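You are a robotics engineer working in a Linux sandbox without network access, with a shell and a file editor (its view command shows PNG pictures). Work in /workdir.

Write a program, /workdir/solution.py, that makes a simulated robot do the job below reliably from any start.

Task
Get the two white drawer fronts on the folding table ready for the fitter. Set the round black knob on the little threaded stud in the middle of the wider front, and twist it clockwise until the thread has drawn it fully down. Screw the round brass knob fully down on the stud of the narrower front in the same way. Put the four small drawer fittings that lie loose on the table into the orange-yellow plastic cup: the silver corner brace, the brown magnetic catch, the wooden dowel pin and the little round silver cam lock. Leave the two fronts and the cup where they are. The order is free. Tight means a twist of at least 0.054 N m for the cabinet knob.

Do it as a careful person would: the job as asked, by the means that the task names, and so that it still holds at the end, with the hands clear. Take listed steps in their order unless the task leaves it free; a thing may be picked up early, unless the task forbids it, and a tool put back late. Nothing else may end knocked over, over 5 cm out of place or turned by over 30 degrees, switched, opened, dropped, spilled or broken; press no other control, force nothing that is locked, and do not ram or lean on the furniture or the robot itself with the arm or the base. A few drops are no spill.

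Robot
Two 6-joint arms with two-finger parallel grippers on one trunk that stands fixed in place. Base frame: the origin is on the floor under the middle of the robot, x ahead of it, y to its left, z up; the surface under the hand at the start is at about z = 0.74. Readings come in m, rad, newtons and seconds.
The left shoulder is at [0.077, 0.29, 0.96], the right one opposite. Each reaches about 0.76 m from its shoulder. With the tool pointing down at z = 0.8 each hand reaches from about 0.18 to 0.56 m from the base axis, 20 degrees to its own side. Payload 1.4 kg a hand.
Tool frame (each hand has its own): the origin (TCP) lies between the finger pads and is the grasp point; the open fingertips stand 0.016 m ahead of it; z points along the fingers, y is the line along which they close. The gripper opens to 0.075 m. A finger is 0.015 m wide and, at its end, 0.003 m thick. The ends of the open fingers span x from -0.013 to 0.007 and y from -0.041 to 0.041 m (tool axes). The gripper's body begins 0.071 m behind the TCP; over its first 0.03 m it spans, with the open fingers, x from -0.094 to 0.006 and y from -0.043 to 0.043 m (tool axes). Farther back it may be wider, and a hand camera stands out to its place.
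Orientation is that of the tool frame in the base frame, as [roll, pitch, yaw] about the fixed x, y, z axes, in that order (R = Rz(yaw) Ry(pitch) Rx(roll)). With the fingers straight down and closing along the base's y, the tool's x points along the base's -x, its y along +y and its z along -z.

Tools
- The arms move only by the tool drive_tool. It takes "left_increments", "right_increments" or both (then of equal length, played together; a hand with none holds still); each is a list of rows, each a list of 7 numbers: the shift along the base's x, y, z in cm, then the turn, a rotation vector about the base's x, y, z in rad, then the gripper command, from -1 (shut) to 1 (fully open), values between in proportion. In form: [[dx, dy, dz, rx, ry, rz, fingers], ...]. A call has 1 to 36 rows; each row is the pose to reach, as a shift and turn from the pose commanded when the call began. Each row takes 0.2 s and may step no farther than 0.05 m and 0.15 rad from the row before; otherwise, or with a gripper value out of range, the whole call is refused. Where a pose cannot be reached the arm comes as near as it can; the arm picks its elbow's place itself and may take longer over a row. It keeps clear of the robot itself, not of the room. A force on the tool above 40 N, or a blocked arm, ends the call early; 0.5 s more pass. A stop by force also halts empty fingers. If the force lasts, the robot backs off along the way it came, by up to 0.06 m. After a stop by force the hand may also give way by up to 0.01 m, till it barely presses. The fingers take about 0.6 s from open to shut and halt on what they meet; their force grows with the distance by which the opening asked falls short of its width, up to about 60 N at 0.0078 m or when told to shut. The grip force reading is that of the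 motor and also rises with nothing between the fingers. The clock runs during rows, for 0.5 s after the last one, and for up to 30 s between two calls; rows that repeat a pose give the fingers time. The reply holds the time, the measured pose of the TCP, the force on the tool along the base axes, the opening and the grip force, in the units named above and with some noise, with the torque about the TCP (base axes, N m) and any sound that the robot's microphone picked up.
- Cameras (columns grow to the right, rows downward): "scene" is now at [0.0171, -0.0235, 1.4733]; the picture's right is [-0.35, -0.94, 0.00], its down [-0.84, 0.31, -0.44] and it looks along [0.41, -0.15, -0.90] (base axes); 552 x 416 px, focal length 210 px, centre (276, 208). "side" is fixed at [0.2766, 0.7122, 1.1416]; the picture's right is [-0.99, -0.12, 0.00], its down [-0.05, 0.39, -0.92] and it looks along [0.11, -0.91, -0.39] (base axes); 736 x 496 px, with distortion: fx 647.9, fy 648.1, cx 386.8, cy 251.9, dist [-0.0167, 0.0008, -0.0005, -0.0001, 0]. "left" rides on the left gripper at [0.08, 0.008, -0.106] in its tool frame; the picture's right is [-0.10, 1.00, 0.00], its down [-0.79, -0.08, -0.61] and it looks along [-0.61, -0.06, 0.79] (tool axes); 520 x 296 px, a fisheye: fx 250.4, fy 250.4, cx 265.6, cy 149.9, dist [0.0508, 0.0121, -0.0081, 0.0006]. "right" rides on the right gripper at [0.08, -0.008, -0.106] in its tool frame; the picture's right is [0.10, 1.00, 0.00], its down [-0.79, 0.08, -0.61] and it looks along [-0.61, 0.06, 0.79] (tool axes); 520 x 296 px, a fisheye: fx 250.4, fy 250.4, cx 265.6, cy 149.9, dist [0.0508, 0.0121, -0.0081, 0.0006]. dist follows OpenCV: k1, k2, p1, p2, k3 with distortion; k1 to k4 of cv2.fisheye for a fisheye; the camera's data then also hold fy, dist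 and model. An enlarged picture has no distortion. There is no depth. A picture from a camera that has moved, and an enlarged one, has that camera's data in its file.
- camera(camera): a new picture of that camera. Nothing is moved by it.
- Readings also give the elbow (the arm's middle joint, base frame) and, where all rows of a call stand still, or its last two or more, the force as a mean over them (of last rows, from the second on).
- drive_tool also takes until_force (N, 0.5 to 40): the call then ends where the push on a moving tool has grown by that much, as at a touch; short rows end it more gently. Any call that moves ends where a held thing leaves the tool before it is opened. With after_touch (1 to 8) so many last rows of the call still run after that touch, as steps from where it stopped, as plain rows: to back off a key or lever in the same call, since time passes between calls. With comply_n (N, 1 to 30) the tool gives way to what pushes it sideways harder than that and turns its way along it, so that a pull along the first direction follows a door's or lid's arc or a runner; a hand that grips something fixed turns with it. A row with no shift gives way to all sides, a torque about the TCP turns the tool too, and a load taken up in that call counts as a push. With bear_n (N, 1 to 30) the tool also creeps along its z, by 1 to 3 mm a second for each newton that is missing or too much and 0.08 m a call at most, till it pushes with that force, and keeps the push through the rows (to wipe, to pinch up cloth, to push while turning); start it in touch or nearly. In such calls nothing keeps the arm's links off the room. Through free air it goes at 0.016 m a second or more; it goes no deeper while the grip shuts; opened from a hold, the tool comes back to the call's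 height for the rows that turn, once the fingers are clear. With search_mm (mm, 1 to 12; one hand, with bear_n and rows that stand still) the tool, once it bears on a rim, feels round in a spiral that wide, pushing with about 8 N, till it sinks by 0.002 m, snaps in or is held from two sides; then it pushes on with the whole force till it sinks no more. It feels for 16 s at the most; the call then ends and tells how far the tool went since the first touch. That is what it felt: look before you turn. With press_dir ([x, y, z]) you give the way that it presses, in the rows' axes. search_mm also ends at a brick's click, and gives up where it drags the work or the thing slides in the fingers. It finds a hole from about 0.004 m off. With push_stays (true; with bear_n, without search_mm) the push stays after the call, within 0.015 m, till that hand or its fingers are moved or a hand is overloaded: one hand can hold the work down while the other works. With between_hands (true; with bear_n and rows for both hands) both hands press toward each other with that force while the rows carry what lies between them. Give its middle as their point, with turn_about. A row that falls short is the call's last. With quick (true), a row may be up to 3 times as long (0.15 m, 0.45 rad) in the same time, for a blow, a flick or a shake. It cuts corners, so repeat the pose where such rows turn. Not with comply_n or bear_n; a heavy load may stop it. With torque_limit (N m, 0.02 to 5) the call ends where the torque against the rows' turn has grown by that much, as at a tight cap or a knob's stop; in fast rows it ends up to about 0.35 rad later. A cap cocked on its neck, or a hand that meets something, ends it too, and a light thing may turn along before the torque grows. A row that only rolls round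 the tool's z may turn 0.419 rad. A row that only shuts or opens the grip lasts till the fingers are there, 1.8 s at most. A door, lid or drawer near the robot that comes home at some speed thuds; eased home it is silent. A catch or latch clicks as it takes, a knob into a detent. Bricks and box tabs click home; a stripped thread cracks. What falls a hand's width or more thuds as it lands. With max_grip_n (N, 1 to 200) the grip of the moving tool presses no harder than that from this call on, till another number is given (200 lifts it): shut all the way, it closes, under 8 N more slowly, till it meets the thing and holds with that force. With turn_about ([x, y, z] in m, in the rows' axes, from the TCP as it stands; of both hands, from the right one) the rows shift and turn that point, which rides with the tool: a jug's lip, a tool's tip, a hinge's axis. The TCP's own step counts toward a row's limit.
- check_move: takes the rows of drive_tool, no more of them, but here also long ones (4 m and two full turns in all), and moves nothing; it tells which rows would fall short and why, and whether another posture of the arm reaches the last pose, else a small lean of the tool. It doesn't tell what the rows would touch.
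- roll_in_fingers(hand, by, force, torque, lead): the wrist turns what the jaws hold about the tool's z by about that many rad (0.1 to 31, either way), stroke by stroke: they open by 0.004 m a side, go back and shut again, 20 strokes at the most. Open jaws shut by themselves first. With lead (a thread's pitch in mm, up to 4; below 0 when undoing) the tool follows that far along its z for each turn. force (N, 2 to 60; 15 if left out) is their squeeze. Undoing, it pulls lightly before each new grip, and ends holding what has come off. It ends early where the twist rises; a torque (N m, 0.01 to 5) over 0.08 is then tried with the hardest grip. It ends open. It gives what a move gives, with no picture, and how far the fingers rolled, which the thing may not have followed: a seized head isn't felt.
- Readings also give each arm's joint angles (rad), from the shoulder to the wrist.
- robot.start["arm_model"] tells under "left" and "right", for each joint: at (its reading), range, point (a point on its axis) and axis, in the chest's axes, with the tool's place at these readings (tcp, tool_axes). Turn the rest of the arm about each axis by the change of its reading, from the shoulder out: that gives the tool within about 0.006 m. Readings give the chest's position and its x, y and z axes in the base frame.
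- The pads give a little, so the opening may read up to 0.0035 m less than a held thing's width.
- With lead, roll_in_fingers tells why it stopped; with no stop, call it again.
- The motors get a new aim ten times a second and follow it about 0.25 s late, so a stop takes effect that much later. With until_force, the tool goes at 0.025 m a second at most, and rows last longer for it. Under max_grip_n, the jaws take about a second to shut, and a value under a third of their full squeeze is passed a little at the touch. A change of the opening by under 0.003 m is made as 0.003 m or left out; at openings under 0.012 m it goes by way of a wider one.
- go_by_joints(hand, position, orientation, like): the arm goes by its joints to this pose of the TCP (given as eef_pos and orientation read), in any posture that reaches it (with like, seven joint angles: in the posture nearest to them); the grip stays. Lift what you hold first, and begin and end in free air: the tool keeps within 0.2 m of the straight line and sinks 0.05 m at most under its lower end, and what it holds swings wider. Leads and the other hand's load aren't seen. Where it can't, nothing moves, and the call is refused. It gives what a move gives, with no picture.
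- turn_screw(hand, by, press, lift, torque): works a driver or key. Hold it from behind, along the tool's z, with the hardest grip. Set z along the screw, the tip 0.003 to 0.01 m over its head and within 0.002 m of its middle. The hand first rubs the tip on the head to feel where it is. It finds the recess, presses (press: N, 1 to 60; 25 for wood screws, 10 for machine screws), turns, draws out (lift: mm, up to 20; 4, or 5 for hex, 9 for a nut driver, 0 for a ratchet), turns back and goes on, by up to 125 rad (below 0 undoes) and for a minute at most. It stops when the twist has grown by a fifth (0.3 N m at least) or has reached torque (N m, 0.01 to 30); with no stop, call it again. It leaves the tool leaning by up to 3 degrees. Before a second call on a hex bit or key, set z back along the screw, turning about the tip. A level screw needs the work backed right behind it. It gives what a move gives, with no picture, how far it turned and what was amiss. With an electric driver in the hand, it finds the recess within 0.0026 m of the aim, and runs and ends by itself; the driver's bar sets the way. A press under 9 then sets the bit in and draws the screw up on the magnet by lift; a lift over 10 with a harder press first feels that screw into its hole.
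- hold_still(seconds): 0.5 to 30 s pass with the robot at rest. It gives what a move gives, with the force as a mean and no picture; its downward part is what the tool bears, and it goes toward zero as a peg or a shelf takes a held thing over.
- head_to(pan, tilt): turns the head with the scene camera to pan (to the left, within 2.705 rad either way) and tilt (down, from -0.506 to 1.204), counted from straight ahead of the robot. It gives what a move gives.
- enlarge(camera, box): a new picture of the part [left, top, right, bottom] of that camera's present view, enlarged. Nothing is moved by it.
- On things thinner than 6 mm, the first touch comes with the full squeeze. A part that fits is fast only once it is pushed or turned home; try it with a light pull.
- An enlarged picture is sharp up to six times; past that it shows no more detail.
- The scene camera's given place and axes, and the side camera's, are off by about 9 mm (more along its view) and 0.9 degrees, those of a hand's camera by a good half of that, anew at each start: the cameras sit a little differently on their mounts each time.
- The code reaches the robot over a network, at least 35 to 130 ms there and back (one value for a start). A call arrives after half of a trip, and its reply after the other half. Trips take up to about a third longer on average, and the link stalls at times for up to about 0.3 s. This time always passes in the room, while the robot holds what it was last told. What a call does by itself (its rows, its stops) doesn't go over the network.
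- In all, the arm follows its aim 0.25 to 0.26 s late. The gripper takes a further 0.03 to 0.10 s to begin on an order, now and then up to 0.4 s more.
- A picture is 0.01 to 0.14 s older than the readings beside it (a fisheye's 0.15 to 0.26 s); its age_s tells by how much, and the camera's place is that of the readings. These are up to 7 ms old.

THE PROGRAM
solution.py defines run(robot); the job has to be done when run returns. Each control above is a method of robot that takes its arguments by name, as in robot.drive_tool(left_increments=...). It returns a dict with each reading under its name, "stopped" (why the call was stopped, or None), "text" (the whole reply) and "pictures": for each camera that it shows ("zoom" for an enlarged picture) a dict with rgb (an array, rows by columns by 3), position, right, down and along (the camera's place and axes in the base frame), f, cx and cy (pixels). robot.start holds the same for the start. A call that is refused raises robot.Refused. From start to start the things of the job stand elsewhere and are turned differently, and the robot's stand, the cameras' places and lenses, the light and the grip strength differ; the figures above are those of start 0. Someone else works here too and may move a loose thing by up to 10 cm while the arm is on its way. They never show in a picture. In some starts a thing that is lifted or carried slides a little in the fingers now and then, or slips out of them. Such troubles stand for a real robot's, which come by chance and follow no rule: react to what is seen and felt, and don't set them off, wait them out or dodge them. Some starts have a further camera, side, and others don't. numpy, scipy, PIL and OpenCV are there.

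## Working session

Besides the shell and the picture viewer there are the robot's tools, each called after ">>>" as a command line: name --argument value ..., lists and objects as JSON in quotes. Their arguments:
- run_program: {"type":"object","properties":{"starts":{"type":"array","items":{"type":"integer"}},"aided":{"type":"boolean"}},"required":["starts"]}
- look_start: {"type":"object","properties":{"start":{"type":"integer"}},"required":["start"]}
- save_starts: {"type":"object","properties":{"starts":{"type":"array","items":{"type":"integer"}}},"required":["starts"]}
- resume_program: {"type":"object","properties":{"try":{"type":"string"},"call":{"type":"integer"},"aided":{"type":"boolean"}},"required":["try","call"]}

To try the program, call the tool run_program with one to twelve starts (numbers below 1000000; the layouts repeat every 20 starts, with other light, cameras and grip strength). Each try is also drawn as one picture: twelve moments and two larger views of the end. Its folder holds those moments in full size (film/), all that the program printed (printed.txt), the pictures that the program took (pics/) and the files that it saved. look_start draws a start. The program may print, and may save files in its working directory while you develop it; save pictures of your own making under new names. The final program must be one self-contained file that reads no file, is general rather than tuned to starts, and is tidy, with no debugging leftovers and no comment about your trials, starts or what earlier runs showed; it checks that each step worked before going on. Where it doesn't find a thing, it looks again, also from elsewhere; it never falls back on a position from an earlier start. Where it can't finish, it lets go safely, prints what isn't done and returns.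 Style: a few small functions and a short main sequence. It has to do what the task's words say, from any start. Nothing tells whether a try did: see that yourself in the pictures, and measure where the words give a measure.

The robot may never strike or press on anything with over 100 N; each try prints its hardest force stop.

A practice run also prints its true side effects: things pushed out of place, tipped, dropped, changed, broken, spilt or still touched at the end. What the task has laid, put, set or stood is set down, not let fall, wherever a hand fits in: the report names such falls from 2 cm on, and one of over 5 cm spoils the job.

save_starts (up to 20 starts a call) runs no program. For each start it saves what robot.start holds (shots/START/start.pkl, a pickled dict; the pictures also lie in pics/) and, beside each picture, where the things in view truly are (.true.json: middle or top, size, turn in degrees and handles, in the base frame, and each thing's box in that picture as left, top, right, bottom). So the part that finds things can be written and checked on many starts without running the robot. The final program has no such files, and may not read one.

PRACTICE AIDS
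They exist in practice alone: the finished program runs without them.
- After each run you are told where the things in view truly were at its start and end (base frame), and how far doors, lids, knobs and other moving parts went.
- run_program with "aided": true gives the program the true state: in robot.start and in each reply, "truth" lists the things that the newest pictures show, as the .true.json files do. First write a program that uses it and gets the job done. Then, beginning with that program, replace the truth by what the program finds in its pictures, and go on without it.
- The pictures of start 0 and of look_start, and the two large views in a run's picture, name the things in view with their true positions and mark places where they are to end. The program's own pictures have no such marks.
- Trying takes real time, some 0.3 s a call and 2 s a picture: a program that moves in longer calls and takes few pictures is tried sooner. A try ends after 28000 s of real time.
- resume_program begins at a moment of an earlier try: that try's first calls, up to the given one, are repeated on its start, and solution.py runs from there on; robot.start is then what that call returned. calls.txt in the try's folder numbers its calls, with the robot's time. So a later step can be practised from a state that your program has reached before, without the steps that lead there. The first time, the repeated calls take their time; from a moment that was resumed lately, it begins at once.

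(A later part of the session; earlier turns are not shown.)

```bash
cd /workdir && cat src/a_core.py src/b_arm.py
```

```text
"""Put four drawer fittings into the cup and screw two knobs onto their drawer fronts."""
import copy
from collections import Counter
from contextlib import suppress
from dataclasses import dataclass, replace
from functools import lru_cache
from itertools import product

import cv2
import numpy as np
from scipy import ndimage
from scipy.optimize import least_squares
from scipy.spatial.transform import Rotation

TABLE = 0.74
FACE = TABLE + 0.019                       # top of a drawer front
SIZES = {"wide front": (0.28, 0.17, 0.019), "narrow front": (0.28, 0.12, 0.019), "cup": (0.108, 0.108, 0.061),
         "black knob": (0.032, 0.032, 0.029), "brass knob": (0.032, 0.032, 0.029),
         "catch": (0.044, 0.016, 0.013), "dowel": (0.04, 0.0095, 0.01), "cam lock": (0.015, 0.015, 0.012),
         "brace": (0.04, 0.016, 0.024), "stud": (0.004, 0.004, 0.008), "stand": (0.32, 0.9, 0.128)}
FITTINGS = ("dowel", "cam lock", "catch", "brace")
FRONT_OF = {"black knob": "wide front", "brass knob": "narrow front"}
CUP_FLOOR_RADIUS = 0.037
BEVELS = np.array([0.0018, 0.0018, 0.0003])  # by how much a front's flat face is smaller than the front
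UP = np.array([0.0, 0.0, 1.0])
DOWN = np.diag([-1.0, 1.0, -1.0])          # tool axes with the fingers straight down
FULL_OPENING = 0.075
TIP = np.array([0.006, 0.0, 0.016])        # the fingertips' corner on the camera's side (tool frame)
WIDE_BOX = [80, 0, 440, 230]               # parts of a hand camera's view
LOOK_BOX = [156, 0, 376, 200]
NEAR_BOX = [186, 50, 346, 210]
TIPS_BOX = [166, 30, 366, 230]


class Trouble(Exception):
    """A step did not work."""


# ---------------------------------------------------------------- geometry

def turn(vector):
    return cv2.Rodrigues(np.array(vector, float))[0]


def turn_vector(matrix):
    return Rotation.from_matrix(matrix).as_rotvec()


def norm(vectors):
    return np.linalg.norm(vectors, axis=-1)


def unit(vectors):
    return vectors / norm(vectors)[..., None]


def at_height(point, z):
    return np.array([point[0], point[1], z])


def twist_about(pivot, point):
    """Shift and turn at a point for small turns about the base axes through a pivot."""
    return np.vstack([np.cross(np.eye(3), point - pivot).T, np.eye(3)])


class View:
    """An enlarged (pinhole) picture with the pose of its camera."""

    def __init__(self, picture):
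        self.rgb = picture["rgb"].astype(np.float32)
        self.free = np.ones(self.rgb.shape[:2], np.uint8)      # not hidden by the hand
        self.f = picture["f"]
        self.centre = np.array([picture["cx"], picture["cy"]]) - 0.5
        self.place = np.array(picture["position"], float)
        self.axes = turn(turn_vector(np.column_stack([picture[k] for k in ("right", "down", "along")])))

    def nudge(self, twist):
        self.place, self.axes = self.place + twist[:3], turn(twist[3:]) @ self.axes

    def pixels(self, points, twist=np.zeros(6)):
        local = (points - self.place - twist[:3]) @ turn(twist[3:]) @ self.axes
        return local[..., :2] / np.maximum(local[..., 2:], 1e-3) * self.f + self.centre

    def on_level(self, pixels, z):
        rays = np.insert((np.asarray(pixels) - self.centre) / self.f, 2, 1.0, axis=-1) @ self.axes.T
        return self.place + rays * (z - self.place[2]) / rays[..., 2:]


def sample(image, pixels):
    return ndimage.map_coordinates(image, [pixels[..., 1], pixels[..., 0]], order=1, output=np.float32)


def peak_offsets(response, offsets):
    """Where each row of a response peaks, to a fraction of a step, and how high."""
    rows, k = np.arange(len(response)), response[:, 1:-1].argmax(1) + 1
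    before, top, after = (response[rows, k + i] for i in (-1, 0, 1))
    fraction = np.clip(0.5 * (before - after) / np.minimum(before - 2 * top + after, -1e-9), -1, 1)
    return offsets[k] + fraction * (offsets[1] - offsets[0]), top


# ---------------------------------------------------------------- the fronts as landmarks

@dataclass
class Thing:
    """Something on the table: the middle of its underside, the direction of its length and its tilt about that."""
    name: str
    place: np.ndarray
    yaw: float = 0.0
    tilt: float = 0.0

    @property
    def size(self):
        return abs(turn([self.tilt, 0, 0])) @ SIZES[self.name]

    def shifted(self, change):
        return Thing(self.name, self.place + [change[0], change[1], 0], self.yaw + change[2])

    def to_world(self, points):
        return points @ turn(self.yaw * UP).T + self.place

    def overlaps(self, other):
        if other.name == "cup":
            return norm((self.place - other.place)[:2]) < CUP_FLOOR_RADIUS + 0.005
        return other.distance(self.place + self.size * UP / 2) < 0.004

    def distance(self, points):
        """From points to the thing's box, or to the cup's wall."""
        local = (points - self.place) @ turn(self.yaw * UP)
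        if self.name != "cup":
            return norm(np.maximum(abs(local - self.size * UP / 2) - self.size / 2, 0))
        wall = np.array([self.size[0] / 2 - CUP_FLOOR_RADIUS, self.size[2]])
        section = np.stack([norm(local[..., :2]) - CUP_FLOOR_RADIUS, local[..., 2]], -1)
        return norm(section - np.clip(section @ wall / (wall @ wall), 0, 1)[..., None] * wall)


def rim(fronts):
    """Points along the edges of the fronts' faces, and the edges' directions (anticlockwise)."""
    unit_corners = np.array([[-0.5, -0.5, 1], [0.5, -0.5, 1], [0.5, 0.5, 1], [-0.5, 0.5, 1]])
    corners = np.array([front.to_world(unit_corners * (front.size - BEVELS)) for front in fronts])
    sides = (np.roll(corners, -1, 1) - corners).reshape(-1, 1, 3)
    points = corners.reshape(-1, 1, 3) + np.linspace(0.04, 0.96, 40)[:, None] * sides
    return points.reshape(-1, 3), np.repeat(unit(sides[:, 0]), 40, 0)


def white_edges(view, points, directions, reach, twist):
    """Where the white face ends near these rim points: pixels, outward normals and which were seen."""
    pixels = view.pixels(points, twist)
    along = unit(view.pixels(points + 1e-3 * directions, twist) - pixels)
    normals = np.column_stack([-along[:, 1], along[:, 0]])
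    offsets = np.arange(-reach - 3, reach + 3.1, 0.5)
    lines = pixels[:, None] + offsets[:, None] * normals[:, None]
    white = sample(view.rgb.min(2), lines)
    free = ndimage.minimum_filter1d(sample(view.free, lines), 13, axis=1) > 0.99
    drop = -ndimage.gaussian_filter1d(white, 1.6, axis=1, order=1) * free
    shifts, heights = peak_offsets((drop * white / (white.max(1)[:, None] + 1) ** 2)[:, 5:-5], offsets[5:-5])
    return pixels + shifts[:, None] * normals, normals, (heights > 0.012) & free[:, len(offsets) // 2]


def fit_fronts(view, fronts, camera_play, front_play, reach=36):
    """Move the camera and the fronts, each within its play (m, rad), till the edges agree with the picture.

    Gives the camera's twist, its covariance and the fronts as moved."""
    spread = np.concatenate([np.repeat(camera_play, 3), np.tile(np.repeat(front_play, [2, 1]), len(fronts))])
    changes = np.zeros(len(spread))

    def moved(trial):
        return [front.shifted(change) for front, change in zip(fronts, trial[6:].reshape(-1, 3))]

    def misfit(trial):
        gaps = ((view.pixels(rim(moved(trial))[0], trial[:6]) - edges) * normals).sum(1)
        return np.append(gaps[seen], trial / spread)

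    for search in np.geomspace(reach, 3, 6):
        edges, normals, seen = white_edges(view, *rim(moved(changes)), search, changes[:6])
        fit = least_squares(misfit, changes, loss="cauchy", f_scale=max(search / 6, 0.7), x_scale=spread, xtol=1e-4)
        changes = fit.x
    in_sight = (sample(view.free, view.pixels(rim(moved(changes))[0], changes[:6])) > 0.99).sum()
    if (abs(fit.fun[:seen.sum()]) < 1.2).sum() < max(0.65 * in_sight, 20):
        raise Trouble("the front's edges are not where they were")
    return changes[:6], np.linalg.inv(fit.jac.T @ fit.jac + np.diag(spread ** -2.0))[:6, :6], moved(changes)


def fingertip_pixels(view, expected):
    """The two dark fingertips against a white front, near where they are expected."""
    grey, tips = view.rgb.mean(2), []
    across = unit(expected[1] - expected[0])
    ahead = np.array([across[1], -across[0]])
    steps = np.arange(-80, 80, 0.25)
    for guess in expected:
        grid = guess + steps[:, None, None] * ahead + steps[None, :, None] * across
        patch = sample(grey, np.clip(grid, 0, len(grey) - 1))
        dark, light = np.percentile(patch, [1, 75])
        labels, _ = ndimage.label(patch < (dark + light) / 2)
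        if dark > 0.6 * light or not labels[0].any():
            raise Trouble("the fingertips do not stand out")
        finger = labels == np.bincount(labels[0][labels[0] > 0]).argmax()
        end = np.nonzero(finger.any(1))[0].max()
        if not 30 < end < len(steps) - 5 or finger[end - 20].sum() > 100:
            raise Trouble("the fingertips do not stand out")
        tips.append(guess + steps[end] * ahead + steps[finger[end - 20]].mean() * across)
    return np.array(tips)


# ---------------------------------------------------------------- an arm

HOME_ANGLES = np.array([0.3, 0.7, 0.0, 1.5, 0.8, 1.57, 0.0])
STICK = np.array([0.0025, 0.01, 0.0, 0.0048, 0.003, 0.005, 0.005])     # each joint's lag under its friction
# The errors of the readings: joint offsets, shift and turn of the foot, turn of the camera.
DOUBT = np.diag(np.repeat([0.025, 0.04, 0.02, 0.006, 0.005], [4, 3, 3, 3, 3]) ** 2)
CRUISE = TABLE + 0.125
HOVER = 0.08                               # height above a grasp from which the hand camera looks
CUP_ENTRY = 0.07
LONGEST_SPAN = 0.508
KNOB_GRIP = 0.03                           # the TCP above the foot of a held knob
KNOB_OPENING = 0.052
RELEASE_ROOM = 0.01
GRIP_FORCE = 25
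PRESS = 0.004                              # lowering the aim by this presses with about 2 N
FINE_TURN = 0.06
MOST_TORQUE = 0.45
LOOSE = (0.015, 0.1)                       # the play (m, rad) of a front that may have been pushed
STUD_HEIGHT = 0.008
LEAD = 0.004 / (2 * np.pi)                 # the thread draws the knob down by this for each radian


def eased(steps):
    """Shares of a way that is so many full steps long, begun and ended gently."""
    speeds = np.array([0.5, *np.ones(int(steps)), 0.55, 0.3, 0.12] if steps > 0.3 else [0.6, 0.4, 0])
    return np.cumsum(speeds) / speeds.sum()


class Arm:
    """One arm. Poses are true ones: the readings plus the errors learnt from the hand camera."""

    def __init__(self, robot, side):
        self.robot, self.side, self.reading = robot, side, robot.start
        self.model = {key: np.array(value, float) for key, value in robot.start["arm_model"][side].items()}
        self.model["axis"] /= np.maximum(norm(self.model["axis"]), 0.5)[:, None]
        self.model["tool_axes"] = turn(turn_vector(self.model["tool_axes"].T))
        self.chest = np.array(robot.start["chest position"])
        self.foot = self.chest + self.model["point"][0]
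        self.opening = FULL_OPENING
        self.load = None                   # the grasp with which it has taken something
        self.knows_mount = self.calibrated = False
        self.lead = np.zeros(7)            # how far each joint's aim lies ahead of it
        self.mount = np.zeros(3)           # shift of the camera on the hand (tool frame)
        self.errors, self.doubt = np.zeros(len(DOUBT)), DOUBT

    def read(self, name):
        return np.array(self.reading[f"{self.side}_{name}"], float)

    def kinematics(self, angles):
        """Tool position, tool axes and Jacobian at these joint angles."""
        axes, origin, hinges, pivots = np.eye(3), self.chest, [], []
        for hinge, pivot, change in zip(self.model["axis"], self.model["point"], angles - self.model["at"]):
            hinges.append(axes @ hinge)
            pivots.append(axes @ pivot + origin)
            axes = axes @ turn(hinge * change)
            origin = pivots[-1] - axes @ pivot
        tcp = axes @ self.model["tcp"] + origin
        return tcp, axes @ self.model["tool_axes"], np.hstack([np.cross(hinges, tcp - pivots), hinges]).T

    def error_map(self, tcp, axes, jacobian, point, camera=False):
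        """How the errors shift and turn a point of the hand."""
        joints = np.vstack([jacobian[:3] + np.cross(jacobian[3:].T, point - tcp).T, jacobian[3:]])
        on_mount = twist_about(tcp + axes @ TIP, point) @ axes
        return np.hstack([joints, np.eye(6, 3), twist_about(self.foot, point), camera * on_mount])

    def errors_at(self, point, camera=False):
        return self.error_map(*self.kinematics(self.read("joint angles")), point, camera)

    def pose(self):
        tcp = self.read("eef_pos")
        twist = self.errors_at(tcp) @ self.errors
        return tcp + twist[:3], turn(twist[3:]) @ Rotation.from_euler("xyz", self.read("orientation")).as_matrix()

    def angles_for(self, tcp, axes, start=None, spare=0.0):
        """Joint angles that reach a pose, with this share of room to spare; None if there are none."""
        room = np.array([0.05, 0.05, 0.0, 0.36, 0.02, 0.05, 0.03]) + spare * np.array([1, 1, 0, 2, 1, 1, 1]) / 10
        low, high = self.model["range"][:, 0] + room, self.model["range"][:, 1] - room
        angles, weights = HOME_ANGLES if start is None else start, np.repeat([1.0, 0.2], 3)
        for _ in range(16):
            at, now, jacobian = self.kinematics(angles)
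            twist = self.error_map(at, now, jacobian, at) @ self.errors
            miss = np.append(tcp - at - twist[:3], turn_vector(turn(-twist[3:]) @ axes @ now.T)) * weights
            if norm(miss) < 1e-4:
                return angles
            jacobian = jacobian * weights[:, None]
            step = jacobian.T @ np.linalg.solve(jacobian @ jacobian.T + 2e-5 * np.eye(6), miss)
            angles = np.clip(angles + np.clip(step, -0.6, 0.6), low, high)
        return None

    def span(self, tcp, axes):
        """From the shoulder to the wrist's first joint."""
        wrist = tcp + axes @ [-0.044, 0, -0.2405] - self.foot
        return np.hypot(norm(wrist[..., :2]) - 0.02, wrist[..., 2] - 0.041)

    def path_through(self, poses):
        path = [self.read("joint angles")]
        for tcp, axes in poses:
            path.append(self.angles_for(tcp, axes, path[-1]))
            if path[-1] is None:
                raise Trouble("out of reach")
        return path[1:]

    def drive(self, twists, **options):
        """Play shifts and turns, counted from the present aim. Gives why the call was stopped, or None."""
        grip = 2 * self.opening / FULL_OPENING - 1
        rows = [[*map(float, twist * np.repeat([100, 1], 3)), float(grip)] for twist in twists]
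        self.reading = self.robot.drive_tool(**{f"{self.side}_increments": rows}, **options)
        if self.reading["stopped"]:
            self.lead = np.zeros(7)
        return self.reading["stopped"]

    def follow(self, path, **options):
        """Go through joint angles, aiming each joint ahead by what its friction holds it back."""
        for piece in np.array_split(np.array(path), (len(path) - 1) // 36 + 1):
            last = self.read("joint angles")
            tcp, axes, _ = self.kinematics(last + self.lead)
            twists = []
            for angles in piece:
                self.lead = np.clip(self.lead + np.clip(4 * (angles - last), -STICK, STICK), -STICK, STICK)
                at, now, _ = self.kinematics(angles + self.lead)
                twists.append(np.append(at - tcp, turn_vector(now @ axes.T)))
                last = angles
            if self.drive(twists, **options):
                break
        return self.reading["stopped"]

    def move(self, tcp, axes=None, stride=0.025):
        """Go straight to a pose."""
        at, now = self.pose()
        turning = np.zeros(3) if axes is None else turn_vector(axes @ now.T)
        bend = abs(self.path_through([(tcp, turn(turning) @ now)])[0] - self.read("joint angles")).max()
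        shares = eased(max(norm(tcp - at) / stride, norm(turning) / 0.1, bend / 0.1))
        if self.follow(self.path_through([(at + s * (tcp - at), turn(s * turning) @ now) for s in shares])):
            raise Trouble(self.reading["stopped"])

    def bear(self, depth):
        """Lower the aim, so that the soft arm presses on what it touches; below 0 it eases off."""
        self.drive([np.append(-share * depth * UP, [0, 0, 0]) for share in (0.5, 1, 1)])

    def travel(self, tcp, axes):
        """Go by the joints to a pose in free air."""
        start, goal = self.read("joint angles"), self.angles_for(tcp, axes)
        if goal is None:
            raise Trouble("out of reach")
        speed = np.max([abs(self.kinematics(angles)[2] @ (goal - start)).reshape(2, 3) for angles in (start, goal)], 0)
        if self.follow(start + np.outer(eased((norm(speed) / [0.033, 0.11]).max()), goal - start)):
            raise Trouble(self.reading["stopped"])

    def settle(self, tcp, axes, within=0.0005):
        """Reach a pose exactly, each joint arriving the way it turns when the hand sinks."""
        self.move(tcp, axes)
        goal = self.path_through([(tcp, axes)])[0]
        rising = np.linalg.pinv(self.kinematics(goal)[2])[:, 2]
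        back = np.where(rising < -0.15, -1, 1) * (STICK + 0.006) * (STICK > 0)
        for _ in range(4):
            self.follow([goal + share * back for share in (0.6, 1, 1, 0.6, 0.3, 0.1, 0, 0)])
            at, now = self.pose()
            if norm(at - tcp) < within and norm(turn_vector(now @ axes.T)) < 15 * within:
                break

    def grip(self, opening, **options):
        self.opening = opening
        self.drive([np.zeros(6)] * 3, **options)
        return float(self.read("width"))

    def look(self, box=WIDE_BOX):
        """A picture from the hand camera, with its true pose and the hand masked out."""
        self.reading = self.robot.hold_still(seconds=0.5)
        view = View(self.robot.enlarge(camera=self.side, box=box)["pictures"]["zoom"])
        tcp, axes = self.pose()
        view.meta = dict(side=self.side, q=self.read('joint angles'), errors=self.errors, mount=self.mount, raw=(view.place, view.axes), pose=(tcp, axes), w=self.read('width'), F=self.read('force'), n=self.robot.n)  #dev
        view.nudge(self.errors_at(view.place, camera=True) @ self.errors + np.append(axes @ self.mount, [0, 0, 0]))
        half = self.read("width") / 2
        finger = np.array([[x, half + y, z] for xs, ys, z in (((0.009, -0.014), (-0.002, 0.006), 0.018),
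                                                              ((0.012, -0.1), (-0.004, 0.033), -0.06))
                           for x in xs for y in ys])
        body = np.array([[x, y, z] for x in (0.015, -0.1) for y in (-0.08, 0.08) for z in (-0.06, -0.12)])
        for solid in (finger, finger * [1, -1, 1], body):
            cv2.fillConvexPoly(view.free, cv2.convexHull(view.pixels(tcp + solid @ axes.T).astype(np.int32)), 0)
        return view

    def learn_mount(self):
        """Find the camera's place on the hand from the open fingertips, seen against a front."""
        view = self.look(TIPS_BOX)
        keep("mount", view, self.robot)  #dev
        tcp, axes = self.pose()
        tips = tcp + (TIP + np.outer([-1, 1], [0, self.read("width") / 2 + 0.0014, 0])) @ axes.T
        seen = fingertip_pixels(view, view.pixels(tips))
        fit = least_squares(lambda shift: (view.pixels(tips - shift) - seen).ravel(), np.zeros(3), x_scale=0.001)
        if norm(fit.x) > 0.028 or abs(fit.fun).max() > 5:
            raise Trouble("the fingertips are not where they should be")
        self.mount = self.mount + axes.T @ fit.x

    def learn_errors(self, front, front_play=(0.001, 0.004), reach=36):
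        """Look at a front and update the errors by it (a Kalman step). Gives the front as seen."""
        view = self.look()
        keep('calib', view, self.robot, q=self.read('joint angles'), front=(front.name, front.place, front.yaw))  #dev
        twist, noise, (front,) = fit_fronts(view, [front], (0.03, 0.08), front_play, reach)
        effect = self.errors_at(view.place, camera=True)
        play = 0.003 ** 2 * effect[:, :7] @ effect[:, :7].T + np.diag(np.repeat([0.0004, 0.002], 3) ** 2)
        weights = np.linalg.inv(effect @ self.doubt @ effect.T + noise + play)
        log('   surprise', round(twist @ weights @ twist, 1))  #dev
        if twist @ weights @ twist > 100:
            raise Trouble("the front is not where it was")
        gain = self.doubt @ effect.T @ weights
        self.errors = self.errors + gain @ twist
        self.doubt = self.doubt - gain @ effect @ self.doubt
        rest = twist - effect @ gain @ twist
        log('   learn', mm(twist[:3]), dg(twist[3:]), 'rest', mm(rest[:3]), dg(rest[3:]))  #dev
        return Thing(front.name, view.place + (front.place - view.place - rest[:3]) @ turn(rest[3:]),
                     front.yaw - rest[5])

    def bearing(self, point):
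        return np.arctan2(point[1] - self.foot[1], point[0] - self.foot[0])

    def facing(self, point, swing=0.0, lean=0.0):
        """Tool axes at a point: the fingers lean away from the shoulder and are swung about themselves."""
        return turn(self.bearing(point) * UP) @ turn([0, -lean, 0]) @ turn(swing * UP) @ DOWN

    def above(self, tcp, axes):
        """The place over a pose, or as near as the arm gets, where the hand is clear of all on the table."""
        places = [at_height(tcp + share * (self.foot - tcp), CRUISE) for share in (0, 0.03, 0.06, 0.1)]
        return next((place for place in places if self.angles_for(place, axes, spare=0.5) is not None), places[-1])

    def view_from_afar(self, point):
        """Go to where the hand camera overlooks the table round a point."""
        towards = at_height(point - self.foot, 0)
        distance = norm(towards)
        tcp = at_height(self.foot + towards * min(0.86, 0.5 / distance), TABLE + 0.17)
        self.travel(tcp, self.facing(point, 0, np.clip(1.7 * (distance - 0.3), 0, 0.6)))

    def rise(self):
        tcp, axes = self.pose()
        if tcp[2] < CRUISE - 0.01:
            self.move(self.above(tcp, axes), axes)

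    def park(self):
        """Go up and aside, out of the head camera's view of the table."""
        rest = at_height(self.foot + [0.19, 0.17 * np.sign(self.foot[1]), 0], TABLE + 0.23)
        if norm(self.pose()[0] - rest) > 0.03:
            self.rise()
            self.travel(rest, DOWN)
```

```bash
cd /workdir && cat src/c_see.py
```

```text
# ---------------------------------------------------------------- finding things by their outlines

def block(xs, ys, zs):
    return np.array(list(product(xs, ys, zs))) / 1000


def lathe(*profile):
    """Points of a round body from (radius, height) pairs in mm."""
    angles = np.linspace(0, 2 * np.pi, 32, endpoint=False)
    return np.array([(r * np.cos(a), r * np.sin(a), z) for r, z in profile for a in angles]) / 1000


# The convex pieces of each thing as it stands.
SHAPES = {"catch": [block((-22, 22), (-6.5, 6.5), (0, 13))],
          "dowel": [lathe((4.7, -20), (4.7, 20))[:, ::-1] + 0.005 * UP],
          "brace": [block((-20, 20), (-8, 8), (0, 3)), block((-20, -17), (-8, 8), (0, 24))],
          "cam lock": [lathe((7.5, 0), (7.5, 12)), lathe((7.5, 12)), block((-5, 5), (-0.9, 0.9), (12,))],
          "black knob": [lathe((7.8, 0), (5.7, 4)), lathe((5.7, 4), (5.7, 14)),
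                         lathe((5.7, 14), (15.5, 19), (15.5, 25), (11.7, 27.5))],
          "cup": [lathe((38, 0), (54, 61)), lathe((54, 61))],
          "stud": [lathe((1.9, 0), (1.9, 7.3))]}
SHAPES["brass knob"] = SHAPES["black knob"]
SHAPES.update({name: [block((-0.5, 0.5), (-0.5, 0.5), (1,)) * SIZES[name] * 1000] for name in FRONT_OF.values()})
YAW_STEPS = {"wide front": 6, "narrow front": 6, "catch": 12, "dowel": 12, "brace": 12, "cam lock": 60}
FALLEN = {"brace": (90, -90), "cam lock": (90,), **dict.fromkeys(FRONT_OF, (68, 102, 180))}    # tilts after a fall
SURE_SCORES = {"dowel": 0.78, "cam lock": 0.5, "catch": 0.62, "brace": 0.62}   # above what clutter gets
# Ranges of brightness, red over green and green over blue, as logarithms against the surroundings.
TINTS = {"catch": ((-2.0, 0.7), (0.08, 0.6), (-0.05, 0.3)), "dowel": ((-1.2, 1.3), (0.0, 0.3), (0.12, 0.6)),
         "brace": ((-1.7, 2.0), (-0.25, 0.08), (-0.35, 0.1)), "cam lock": ((-1.7, 1.5), (-0.25, 0.08), (-0.35, 0.1)),
         "black knob": ((-3.5, -0.2), (-0.3, 0.15), (-0.4, 0.15)), "brass knob": ((-2.5, 1.5), (0.0, 0.6), (0.3, 3.0)),
         "cup": ((-2.5, 1.0), (0.2, 1.2), (0.5, 3.0)), "stud": ((-2.0, 0.5), (-0.3, 0.3), (-0.3, 0.3))}
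TINTS.update({name: ((0.1, 3.0), (-0.2, 0.2), (-0.25, 0.25)) for name in FRONT_OF.values()})


def frame(thing):
    """Origin and axes of a thing's shape."""
    axes = turn(thing.yaw * UP) @ turn([thing.tilt, 0, 0])
    lowest = (np.vstack(SHAPES[thing.name]) @ axes[2]).min() if thing.tilt else 0
    return thing.place - at_height(axes[:, 2] * SIZES[thing.name][2] / 2, lowest), axes


def yaw_step(thing):
    return np.radians(15 if thing.tilt else YAW_STEPS.get(thing.name, 0))


def close_up(view, point, half, scale):
    """The view turned to face a point, with so many pixels to each side and `scale` m to a pixel."""
    near = copy.copy(view)
    sight = unit(point - view.place)
    right = unit(np.cross(view.axes[:, 1], sight))
    near.axes = np.column_stack([right, np.cross(sight, right), sight])
    near.f, near.centre = norm(point - view.place) / scale, np.array([half, half], float)
    lenses = [np.array([[v.f, 0, v.centre[0]], [0, v.f, v.centre[1]], [0, 0, 1]]) for v in (near, view)]
    warp, size = lenses[0] @ near.axes.T @ view.axes @ np.linalg.inv(lenses[1]), (2 * half + 1,) * 2
    near.rgb = cv2.warpPerspective(view.rgb, warp, size, flags=cv2.INTER_CUBIC, borderMode=cv2.BORDER_REPLICATE)
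    near.free = cv2.warpPerspective(view.free, warp, size, flags=cv2.INTER_NEAREST)
    return near


def log_colours(view, blur):
    return cv2.GaussianBlur(np.log(np.maximum(view.rgb, 0) + 10), (0, 0), blur)


def edge_field(view):
    """Cosine and sine of twice the direction across each edge; short where there is no sharp edge."""
    logs = log_colours(view, 0.8)
    slopes = cv2.Sobel(logs, cv2.CV_32F, 1, 0) + 1j * cv2.Sobel(logs, cv2.CV_32F, 0, 1)
    power = (abs(slopes) ** 2).mean(2)
    field = (slopes ** 2).mean(2) / (power + 6 * np.median(power[view.free > 0]) + 0.012) * view.free
    return np.dstack([field.real, field.imag]).astype(np.float32)


def tints(logs):
    return np.dstack([logs.mean(2), logs[..., 0] - logs[..., 1], logs[..., 1] - logs[..., 2]])


def tint_fits(near, view, name, blur):
    """Where a close-up has a thing's colour, measured against the usual colour of the whole view."""
    usual = np.median(tints(np.log(view.rgb[::16, ::16] + 10))[view.free[::16, ::16] > 0], 0)
    low, high = np.array(TINTS[name]).T + usual
    seen = tints(log_colours(near, blur))
    fits = ((seen > low) & (seen < high)).all(2) & (near.free > 0)
    return ndimage.maximum_filter(fits, int(blur * 25)) if name == "cup" else fits


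def outline(view, pieces, silhouette=False):
    """Pixels a step apart on the visible outlines of convex pieces, their outward normals and their pieces."""
    hulls = [cv2.convexHull(view.pixels(piece).astype(np.float32))[:, 0].astype(float) for piece in pieces]
    sides = [np.roll(hull, -1, 0) - hull for hull in hulls]
    outward = [unit(side[:, ::-1] * [1, -1]) for side in sides]
    rows = []
    for number, side in enumerate(sides):
        ends = np.cumsum(norm(side))
        steps = np.arange(0, ends[-1] - 1e-6)
        k = np.searchsorted(ends, steps)
        pixels = hulls[number][k] + unit(side[k]) * (steps - ends[k] + norm(side[k]))[:, None]
        shown = np.ones(len(k), bool)
        for other in set(range(0 if silhouette else number, len(pieces))) - {number}:
            shown &= (((pixels[:, None] - hulls[other]) * outward[other]).sum(2) > 0.7).any(1)
        rows.append(np.column_stack([pixels, outward[number][k], np.full(len(k), number)])[shown])
    rows = np.vstack(rows)
    return rows[:, :2], rows[:, 2:4], rows[:, 4].astype(int)


def stencil(view, thing, half, middle, stretch):
    """The edge field that a thing should give; with a stretch, edges that run on past its ends count against it."""
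    origin, axes = frame(thing)
    pieces = sorted(SHAPES[thing.name], key=lambda piece: round(piece.mean(0) @ axes[2], 4))
    layers = [(1, pieces), (1, pieces[:1]), (-1, [pieces[0] * [stretch, 1, 1]])]
    pattern = np.zeros((2 * half + 1, 2 * half + 1), complex)
    for sign, layer in layers[:3 if stretch > 1 else 1]:
        pixels, normals, _ = outline(view, [piece @ axes.T + origin for piece in layer])
        columns, rows = np.clip(np.rint(pixels - middle).astype(int) + half, 0, 2 * half).T
        np.add.at(pattern, (rows, columns), sign * (normals @ [1, 1j]) ** 2)
        if layer is pieces:
            length = len(pixels) * (1.1 if stretch > 1 else 1)
    return np.dstack([pattern.real, pattern.imag]).astype(np.float32) / length


def match(view, thing, reach, yaws, stretch=1.0):
    """The best (score, thing) within reach of a thing's place, over these yaws."""
    middle = thing.place + thing.size * UP * 0.6
    scale = max(norm(middle - view.place) / view.f * 0.75, norm(thing.size) / 100)
    span, half = int(reach / scale) + 1, int(norm(thing.size) * 0.62 * stretch / scale) + 3
    near, best = close_up(view, middle, half + span, scale), (0.0, thing)
    if near.free.mean() < 0.1:
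        return best
    allowed = tint_fits(near, view, thing.name, 0.002 / scale)[half:-half, half:-half]
    if not allowed.any():
        return best
    field = edge_field(near)
    for yaw in yaws:
        trial = replace(thing, yaw=yaw)
        pattern = stencil(near, trial, half, near.centre, stretch)
        _, score, _, at = cv2.minMaxLoc(cv2.matchTemplate(field, pattern, cv2.TM_CCORR) * allowed)
        if score > best[0]:
            best = score, replace(trial, place=thing.place + near.on_level(np.add(at, half), middle[2]) - middle)
    return best


def best_view(views, place):
    return min(views, key=lambda view: abs(view.pixels(place) / view.rgb.shape[1::-1] - 0.5).max())


def refine(views, thing, reach, swing, stretch=1.0):
    """The best (score, thing) close to a thing's place and yaw."""
    for share in (1, 0.3):
        yaws = thing.yaw + share * swing * np.linspace(-1, 1, 7 if swing else 1)
        score, thing = match(best_view(views, thing.place), thing, share * reach, yaws, stretch)
    return score, thing


def candidates(views, name, spots, reach, count=1, tilt=0.0):
    """(score, thing) for the best matches around these spots, best first."""
    things = [Thing(name, spot, 0.0, tilt) for spot in spots]
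    step, (length, breadth, _) = yaw_step(things[0]), things[0].size
    yaws = np.arange(0, np.pi * (2 if name == "brace" or tilt else 1), step) if step else [0]
    found = sorted((match(best_view(views, thing.place), thing, reach, yaws) for thing in things),
                   key=lambda pair: -pair[0])
    stretch = 1.6 if length > 2.4 * breadth else 1.0
    found = [refine(views, thing, reach / 6, step, stretch) for score, thing in found[:count + 2] if score > 0.2]
    return sorted(found, key=lambda pair: -pair[0])[:count]


def grid(middle, step, counts):
    offsets = product(*(np.arange(count) - (count - 1) / 2 for count in counts), [0])
    return middle + step * np.array(list(offsets))


def spot(view, thing, reach=0.025, least=0.43):
    """The thing as a hand camera sees it, near where it is expected."""
    score, seen = refine([view], thing, reach, yaw_step(thing))
    log('   spot', thing.name, round(score, 2), mm(seen.place - thing.place)[:2], dg(seen.yaw))  #dev
    if score < least:
        raise Trouble(f"the {thing.name} is not where it was")
    return seen


def resting(view, thing, fronts):
    """The thing as found on the table or, if it is seen over a front, on that front's face."""
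    half = thing.size * UP / 2
    raised = view.on_level(view.pixels(thing.place + half), FACE + half[2]) - half
    inside = [abs((raised - front.place) @ turn(front.yaw * UP)) < front.size / 2 - 0.006 for front in fronts]
    return replace(thing, place=raised) if any(within[:2].all() for within in inside) else thing


def fit_round(view, thing, axes, play):
    """Place and axes of a knob or the cup, fitted to its outline within a play (three shifts, two tilts).

    Both show less blue than what lies behind them."""
    shape = SHAPES[thing.name][:1] if thing.name == "cup" else SHAPES[thing.name]
    pivot = thing.size * UP * 0.8
    middle, play = thing.place + axes @ pivot, np.array(play)
    near = close_up(view, middle, 110, thing.size[0] / 140)

    def posed(change):
        turned = axes @ turn([*(change * play)[3:], 0])
        return middle + axes @ (change * play)[:3] - turned @ pivot, turned

    def pieces(change):
        place, turned = posed(change)
        return [piece @ turned.T + place for piece in shape]

    def misfit(change):
        extents = np.array([(near.pixels(piece) @ normals.T).max(0) for piece in pieces(change)])
        gaps = extents[owners, np.arange(len(owners))] - (pixels * normals).sum(1) - shifts
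        return np.append(gaps[seen] / 2, change)

    change = np.zeros(5)
    for reach in (14, 8, 5, 3):
        pixels, normals, owners = outline(near, pieces(change), silhouette=True)
        offsets = np.arange(-reach - 3, reach + 3.1, 0.5)
        lines = pixels[:, None] + offsets[:, None] * normals[:, None]
        blue = sample(near.rgb[..., 2], lines)
        free = ndimage.minimum_filter1d(sample(near.free, lines), 9, axis=1) > 0.99
        rise = ndimage.gaussian_filter1d(np.sqrt(np.maximum(blue, 0) + 10), 2, axis=1, order=1) * free
        shifts, heights = peak_offsets(rise[:, 5:-5], offsets[5:-5])
        seen = (heights > 0.04) & free[:, len(offsets) // 2]
        fit = least_squares(misfit, change, loss="cauchy", f_scale=reach / 6, xtol=1e-4)
        change = fit.x
    share = (abs(fit.fun[:-5]) < 1).sum() / max(free[:, len(offsets) // 2].sum(), 100)
    log('   round', thing.name, mm((change * play)[:3]), dg((change * play)[3:]), round(share, 2))  #dev
    if share < 0.5:
        raise Trouble(f"the {thing.name} does not look as it should")
    return posed(change)


def head_views(robot, pan):
    """The two fronts as the head camera sees them, sharp views of the table round them, and its middle."""
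    def enlarged(middle, half):
        middle = np.clip(middle, half, np.array(whole.rgb.shape[1::-1]) - half)
        box = [int(v) for v in (*(middle - half), *(middle + half))]
        return View(robot.enlarge(camera="scene", box=box)["pictures"]["zoom"])

    robot.head_to(pan=pan, tilt=1.05)
    whole = View(robot.start["pictures"]["scene"])
    view = enlarged(whole.centre, np.array([138, 104]))
    middle = view.on_level(view.centre, TABLE)
    fronts = [candidates([view], name, grid(middle, 0.16, (3, 5)), 0.09) for name in FRONT_OF.values()]
    log('fronts', [(round(s, 2), *mm(t.place).tolist(), dg(t.yaw).item()) for f in fronts for s, t in f])  #dev
    keep('wide', view, robot)  #dev
    if not all(found and found[0][0] > 0.45 for found in fronts):
        raise Trouble("the fronts are not in sight")
    twist, _, fronts = fit_fronts(view, [found[0][1] for found in fronts], (0.007, 0.012), (0.02, 0.05), 8)
    middle = (fronts[0].place + fronts[1].place) / 2 + [0.04, 0, 0]
    centre = (view.pixels(middle) - view.centre) * whole.f / view.f + whole.centre
    tiles = [enlarged(centre + offset, np.array([70, 53])) for offset in product((-57, 57), (-40, 40))]
    for tile in tiles:
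        tile.nudge(twist)
        keep('tile', tile, robot)  #dev
    return fronts, tiles, middle
```

```bash
cd /workdir && cat src/d_plan.py src/dev_log.py
```

```text
# ---------------------------------------------------------------- choosing poses

STAND = Thing("stand", TABLE * UP)         # the plate that carries the arms


@dataclass
class Grasp:
    """A pose of an arm's TCP at a thing, the thing's width between the fingers and their opening round it."""
    arm: Arm
    tcp: np.ndarray
    axes: np.ndarray
    width: float
    opening: float
    corners: np.ndarray = None             # of the thing once it is held (tool frame)


@lru_cache
def hand_points(opening):
    """Points on the fingers, the gripper's body and, as the last twelve, the camera (tool frame)."""
    back, share, outer, side = np.array(list(product(np.linspace(0, 0.087, 13), np.linspace(0, 1, 6),
                                                     (0, 1), (-1, 1)))).T
    width = np.interp(back, [0, 0.05, 0.07, 0.087], [0.015, 0.05, 0.072, 0.1])
    thickness = np.interp(back, [0, 0.028, 0.065], [0.003, 0.008, 0.0235])
    fingers = np.column_stack([0.007 - share * width, side * (opening / 2 + outer * thickness), 0.016 - back])
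    body = list(product(np.linspace(-0.094, 0.006, 6), np.linspace(-0.045, 0.045, 7), (-0.073, -0.1)))
    camera = np.array(list(product((-0.016, 0.016), (-0.024, 0, 0.024), (-0.03, 0)))) @ turn([0, -0.66, 0]).T
    return np.vstack([fingers, body, camera + [0.08, 0, -0.106]])


def clearance(points, things):
    """The least distance from points of the hand to the things, or from its camera to the table."""
    return np.min([points[..., -12:, 2].min(-1) - TABLE, *(thing.distance(points).min(-1) for thing in things)], 0)


def crowding(room):
    """The cost of having little room."""
    return 150 * np.maximum(0.008 - room, 0) + 600 * np.maximum(0.004 - room, 0)


def cheapest(choices, things, height, outward=0.0):
    """Of these (cost, grasp) pairs, the best one that is in reach from a height above and clear of the things."""
    best, least = None, np.inf
    for cost, grasp in sorted(choices, key=lambda choice: choice[0]):
        if cost >= least:
            break
        arm = grasp.arm
        tcps = grasp.tcp + outward * unit(at_height(grasp.tcp - arm.foot, 0)) + np.outer([0, height], UP)
        if arm.span(tcps, grasp.axes).max() < LONGEST_SPAN + 0.005:
            descent = grasp.tcp + np.outer([0, 0.02, 0.04], UP)
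            room = clearance(descent[:, None] + hand_points(grasp.opening) @ grasp.axes.T, things).min()
            cost += crowding(room)
            if cost < least and all(arm.angles_for(tcp, grasp.axes, spare=0.5) is not None for tcp in tcps):
                best, least = grasp, cost
    if best is None:
        raise Trouble("out of reach")
    return best


def fitting_grasps(arm, part):
    """(cost, grasp) for the ways to take a fitting, with the fingertips on what it lies on."""
    length, breadth, _ = part.size
    if length == breadth:
        ways = [(abs(swing) / 5, arm.bearing(part.place) + swing, breadth) for swing in np.linspace(-1.6, 1.6, 9)]
    else:
        ways = [(2 * abs(skew), part.yaw + flip + skew, breadth) for flip in (0, np.pi) for skew in (0, -0.25, 0.25)]
        ways += [(0.6, part.yaw + quarter, length) for quarter in (-np.pi / 2, np.pi / 2)]
    for (cost, yaw, width), lean, roll, room in product(ways, np.radians(np.arange(0, 51, 5)), (0, -0.2, 0.2),
                                                        (0.026, 0.014)):
        target = part.to_world(np.array([-0.012 if part.name == "brace" and width == breadth else 0, 0, 0]))
        axes = turn(yaw * UP) @ turn([roll, 0, 0]) @ turn([0, -lean, 0]) @ DOWN
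        tip = [0.006 * np.sin(lean) - 0.007 * np.cos(lean), 0, abs(roll) * (width + room + 0.006) / 2]
        yield (cost + lean + 2 * abs(roll) + 20 * (0.026 - room),
               Grasp(arm, target + turn(yaw * UP) @ tip - axes @ TIP, axes, width, width + room))


def knob_grasps(arm, knob):
    """(cost, grasp) for the ways to take a standing knob by its head, on the tool's axis."""
    for swing, room in product(np.linspace(-1.8, 1.8, 13), (0.028, 0.014)):
        yield (abs(swing) / 3 + 20 * (0.028 - room),
               Grasp(arm, knob.place + KNOB_GRIP * UP, arm.facing(knob.place, swing), knob.size[1], knob.size[1] + room))


def plan_grasp(arms, thing, goal, things):
    """The best grasp of a thing that is to be carried to a goal."""
    grasps, easy_reach = (fitting_grasps, 0.62) if thing.name in FITTINGS else (knob_grasps, 0.44)
    choices = []
    for arm in arms:
        far = 2 * norm(thing.place - arm.foot) + 10 * max(norm((goal - arm.foot)[:2]) - easy_reach, 0)
        choices += [(cost + far, grasp) for cost, grasp in grasps(arm, thing)]
    others = [other for other in things.values() if other is not thing and other.distance(thing.place) > 1e-4]
    return cheapest(choices, [*others, STAND], HOVER, 0.008)


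def plan_release(grasp, cup, fronts):
    """The pose that brings a held fitting low into the cup, clear of its wall."""
    arm, held, choices = grasp.arm, grasp.corners, []
    hand = np.vstack([held, hand_points(grasp.width + RELEASE_ROOM)])
    spots = np.vstack([grid(np.array([0, 0, z]), 0.007, (9, 9)) for z in (0.008, 0.012, 0.017, 0.023, 0.029, 0.034)])
    spots = spots[norm(spots[:, :2]) < 0.03]
    for swing, lean in product(np.linspace(-0.9, 0.9, 7), np.radians(np.arange(8, 61, 4))):
        axes = arm.facing(cup.place, swing, lean)
        points = hand @ axes.T
        tcps = cup.place + spots - at_height(points[:len(held)].mean(0), points[:len(held), 2].min())
        near = np.maximum(arm.span(tcps, axes), arm.span(tcps + CUP_ENTRY * UP, axes)) < LONGEST_SPAN
        if near.any():
            tcps, lifts = tcps[near], spots[near, 2]
            room = clearance(tcps[:, None] + points, [cup, *fronts])
            costs = 2 * crowding(room) + 20 * lifts + 80 * np.maximum(lifts - 0.017, 0) + 3 * norm(spots[near, :2])
            choices.append((costs.min() + (lean + abs(swing) / 2) / 3,
                            replace(grasp, tcp=tcps[costs.argmin()], axes=axes)))
    return cheapest(choices, [], CUP_ENTRY)


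def swing_range(arm, stud):
    """The widest range of swings, from high to low, that the upright hand can go through on a stud."""
    swings = np.linspace(1.8, -1.8, 19)
    free = [arm.angles_for(stud + 0.04 * UP, arm.facing(stud, swing), spare=1) is not None for swing in swings]
    runs, _ = ndimage.label(free)
    lengths = np.bincount(runs, minlength=2)[1:]
    if lengths.max() < 4:
        raise Trouble("the stud is out of reach")
    return swings[runs == lengths.argmax() + 1][[0, -1]]


import pickle, time
np.set_printoptions(suppress=True,linewidth=200,precision=4)
_F=open('dev.txt','w')
def log(*a): print(*a,file=_F,flush=True)
def mm(v): return (np.asarray(v)*1000).round(1)
def dg(v): return np.degrees(v).round(1)
class Spy:
    def __init__(s,r):
        s.r=r; s.start=r.start; s.Refused=r.Refused; s.truth={}; s.n=0; s.note(r.start)
    def note(s,o):
        s.seen=o.get('truth') or []
        for t in s.seen: s.truth[t['name']]=t
    def __getattr__(s,k):
        def f(**kw):
            o=getattr(s.r,k)(**kw); s.n+=1; s.note(o)
            if o.get('stopped'): log('   #',s.n,k,'STOP',o['stopped'][:110])
            extra={a:b for a,b in o.items() if not a.startswith(('left','right','chest','head')) and a not in('stopped','text','time','truth','pictures','taken') and k!='enlarge' and not a.startswith('stopped')}
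            if extra: log('   #',s.n,k,extra)
            return o
        return f
def tell(robot,near,tag=''):
    log(tag,'#',robot.n,[(t['name'][:6],t['centre'],t['yaw'],t['tilt'],t['foot_top_z'][0]) for t in robot.seen if norm(np.array(t['centre'][:2])-near[:2])<0.04])
def state(arm,tag):
    p,R=arm.pose(); log(tag,'#',arm.robot.n,'t',arm.reading['time'],'tcp',mm(p),'z',dg(R[:2,2]),'j6',arm.read('joint angles')[6],'F',arm.read('force'),'T',arm.read('wrist_torque'),'w',arm.read('width'),arm.read('gripper_force'))
TRUE={'deep drawer front':'wide front','small drawer front':'narrow front','parts cup':'cup','magnetic catch':'catch','corner brace':'brace','dowel pin':'dowel','cam lock':'cam lock'}
def true_things(robot):
    off=np.array(robot.truth['deep drawer front']['centre'])-[0.41,-0.16,0.749]
    P={'wide front':(.41,-.16),'narrow front':(.4,.14),'cup':(.56,-.01),'catch':(.54,-.13),'brace':(.54,-.2),'dowel':(.53,.11),'cam lock':(.53,.18),'black knob':(.27,-.1),'brass knob':(.27,.08)}
    return {n:Thing(n,at_height(np.array(p)+off[:2],TABLE),np.pi/2*('front' in n)) for n,p in P.items()}
DATA=[]
def keep(tag,v,robot,**more):
    DATA.append(dict(tag=tag,png=cv2.imencode('.png',v.rgb.astype(np.uint8))[1],free=cv2.imencode('.png',v.free)[1],f=v.f,centre=v.centre,place=v.place,axes=v.axes,truth=robot.seen,known=dict(robot.truth),meta=getattr(v,'meta',None),**more))
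def dump(robot):
    pickle.dump(DATA,open('data.pkl','wb')); pickle.dump({k:v for k,v in robot.start.items() if k!='pictures'},open('start.pkl','wb'))
```

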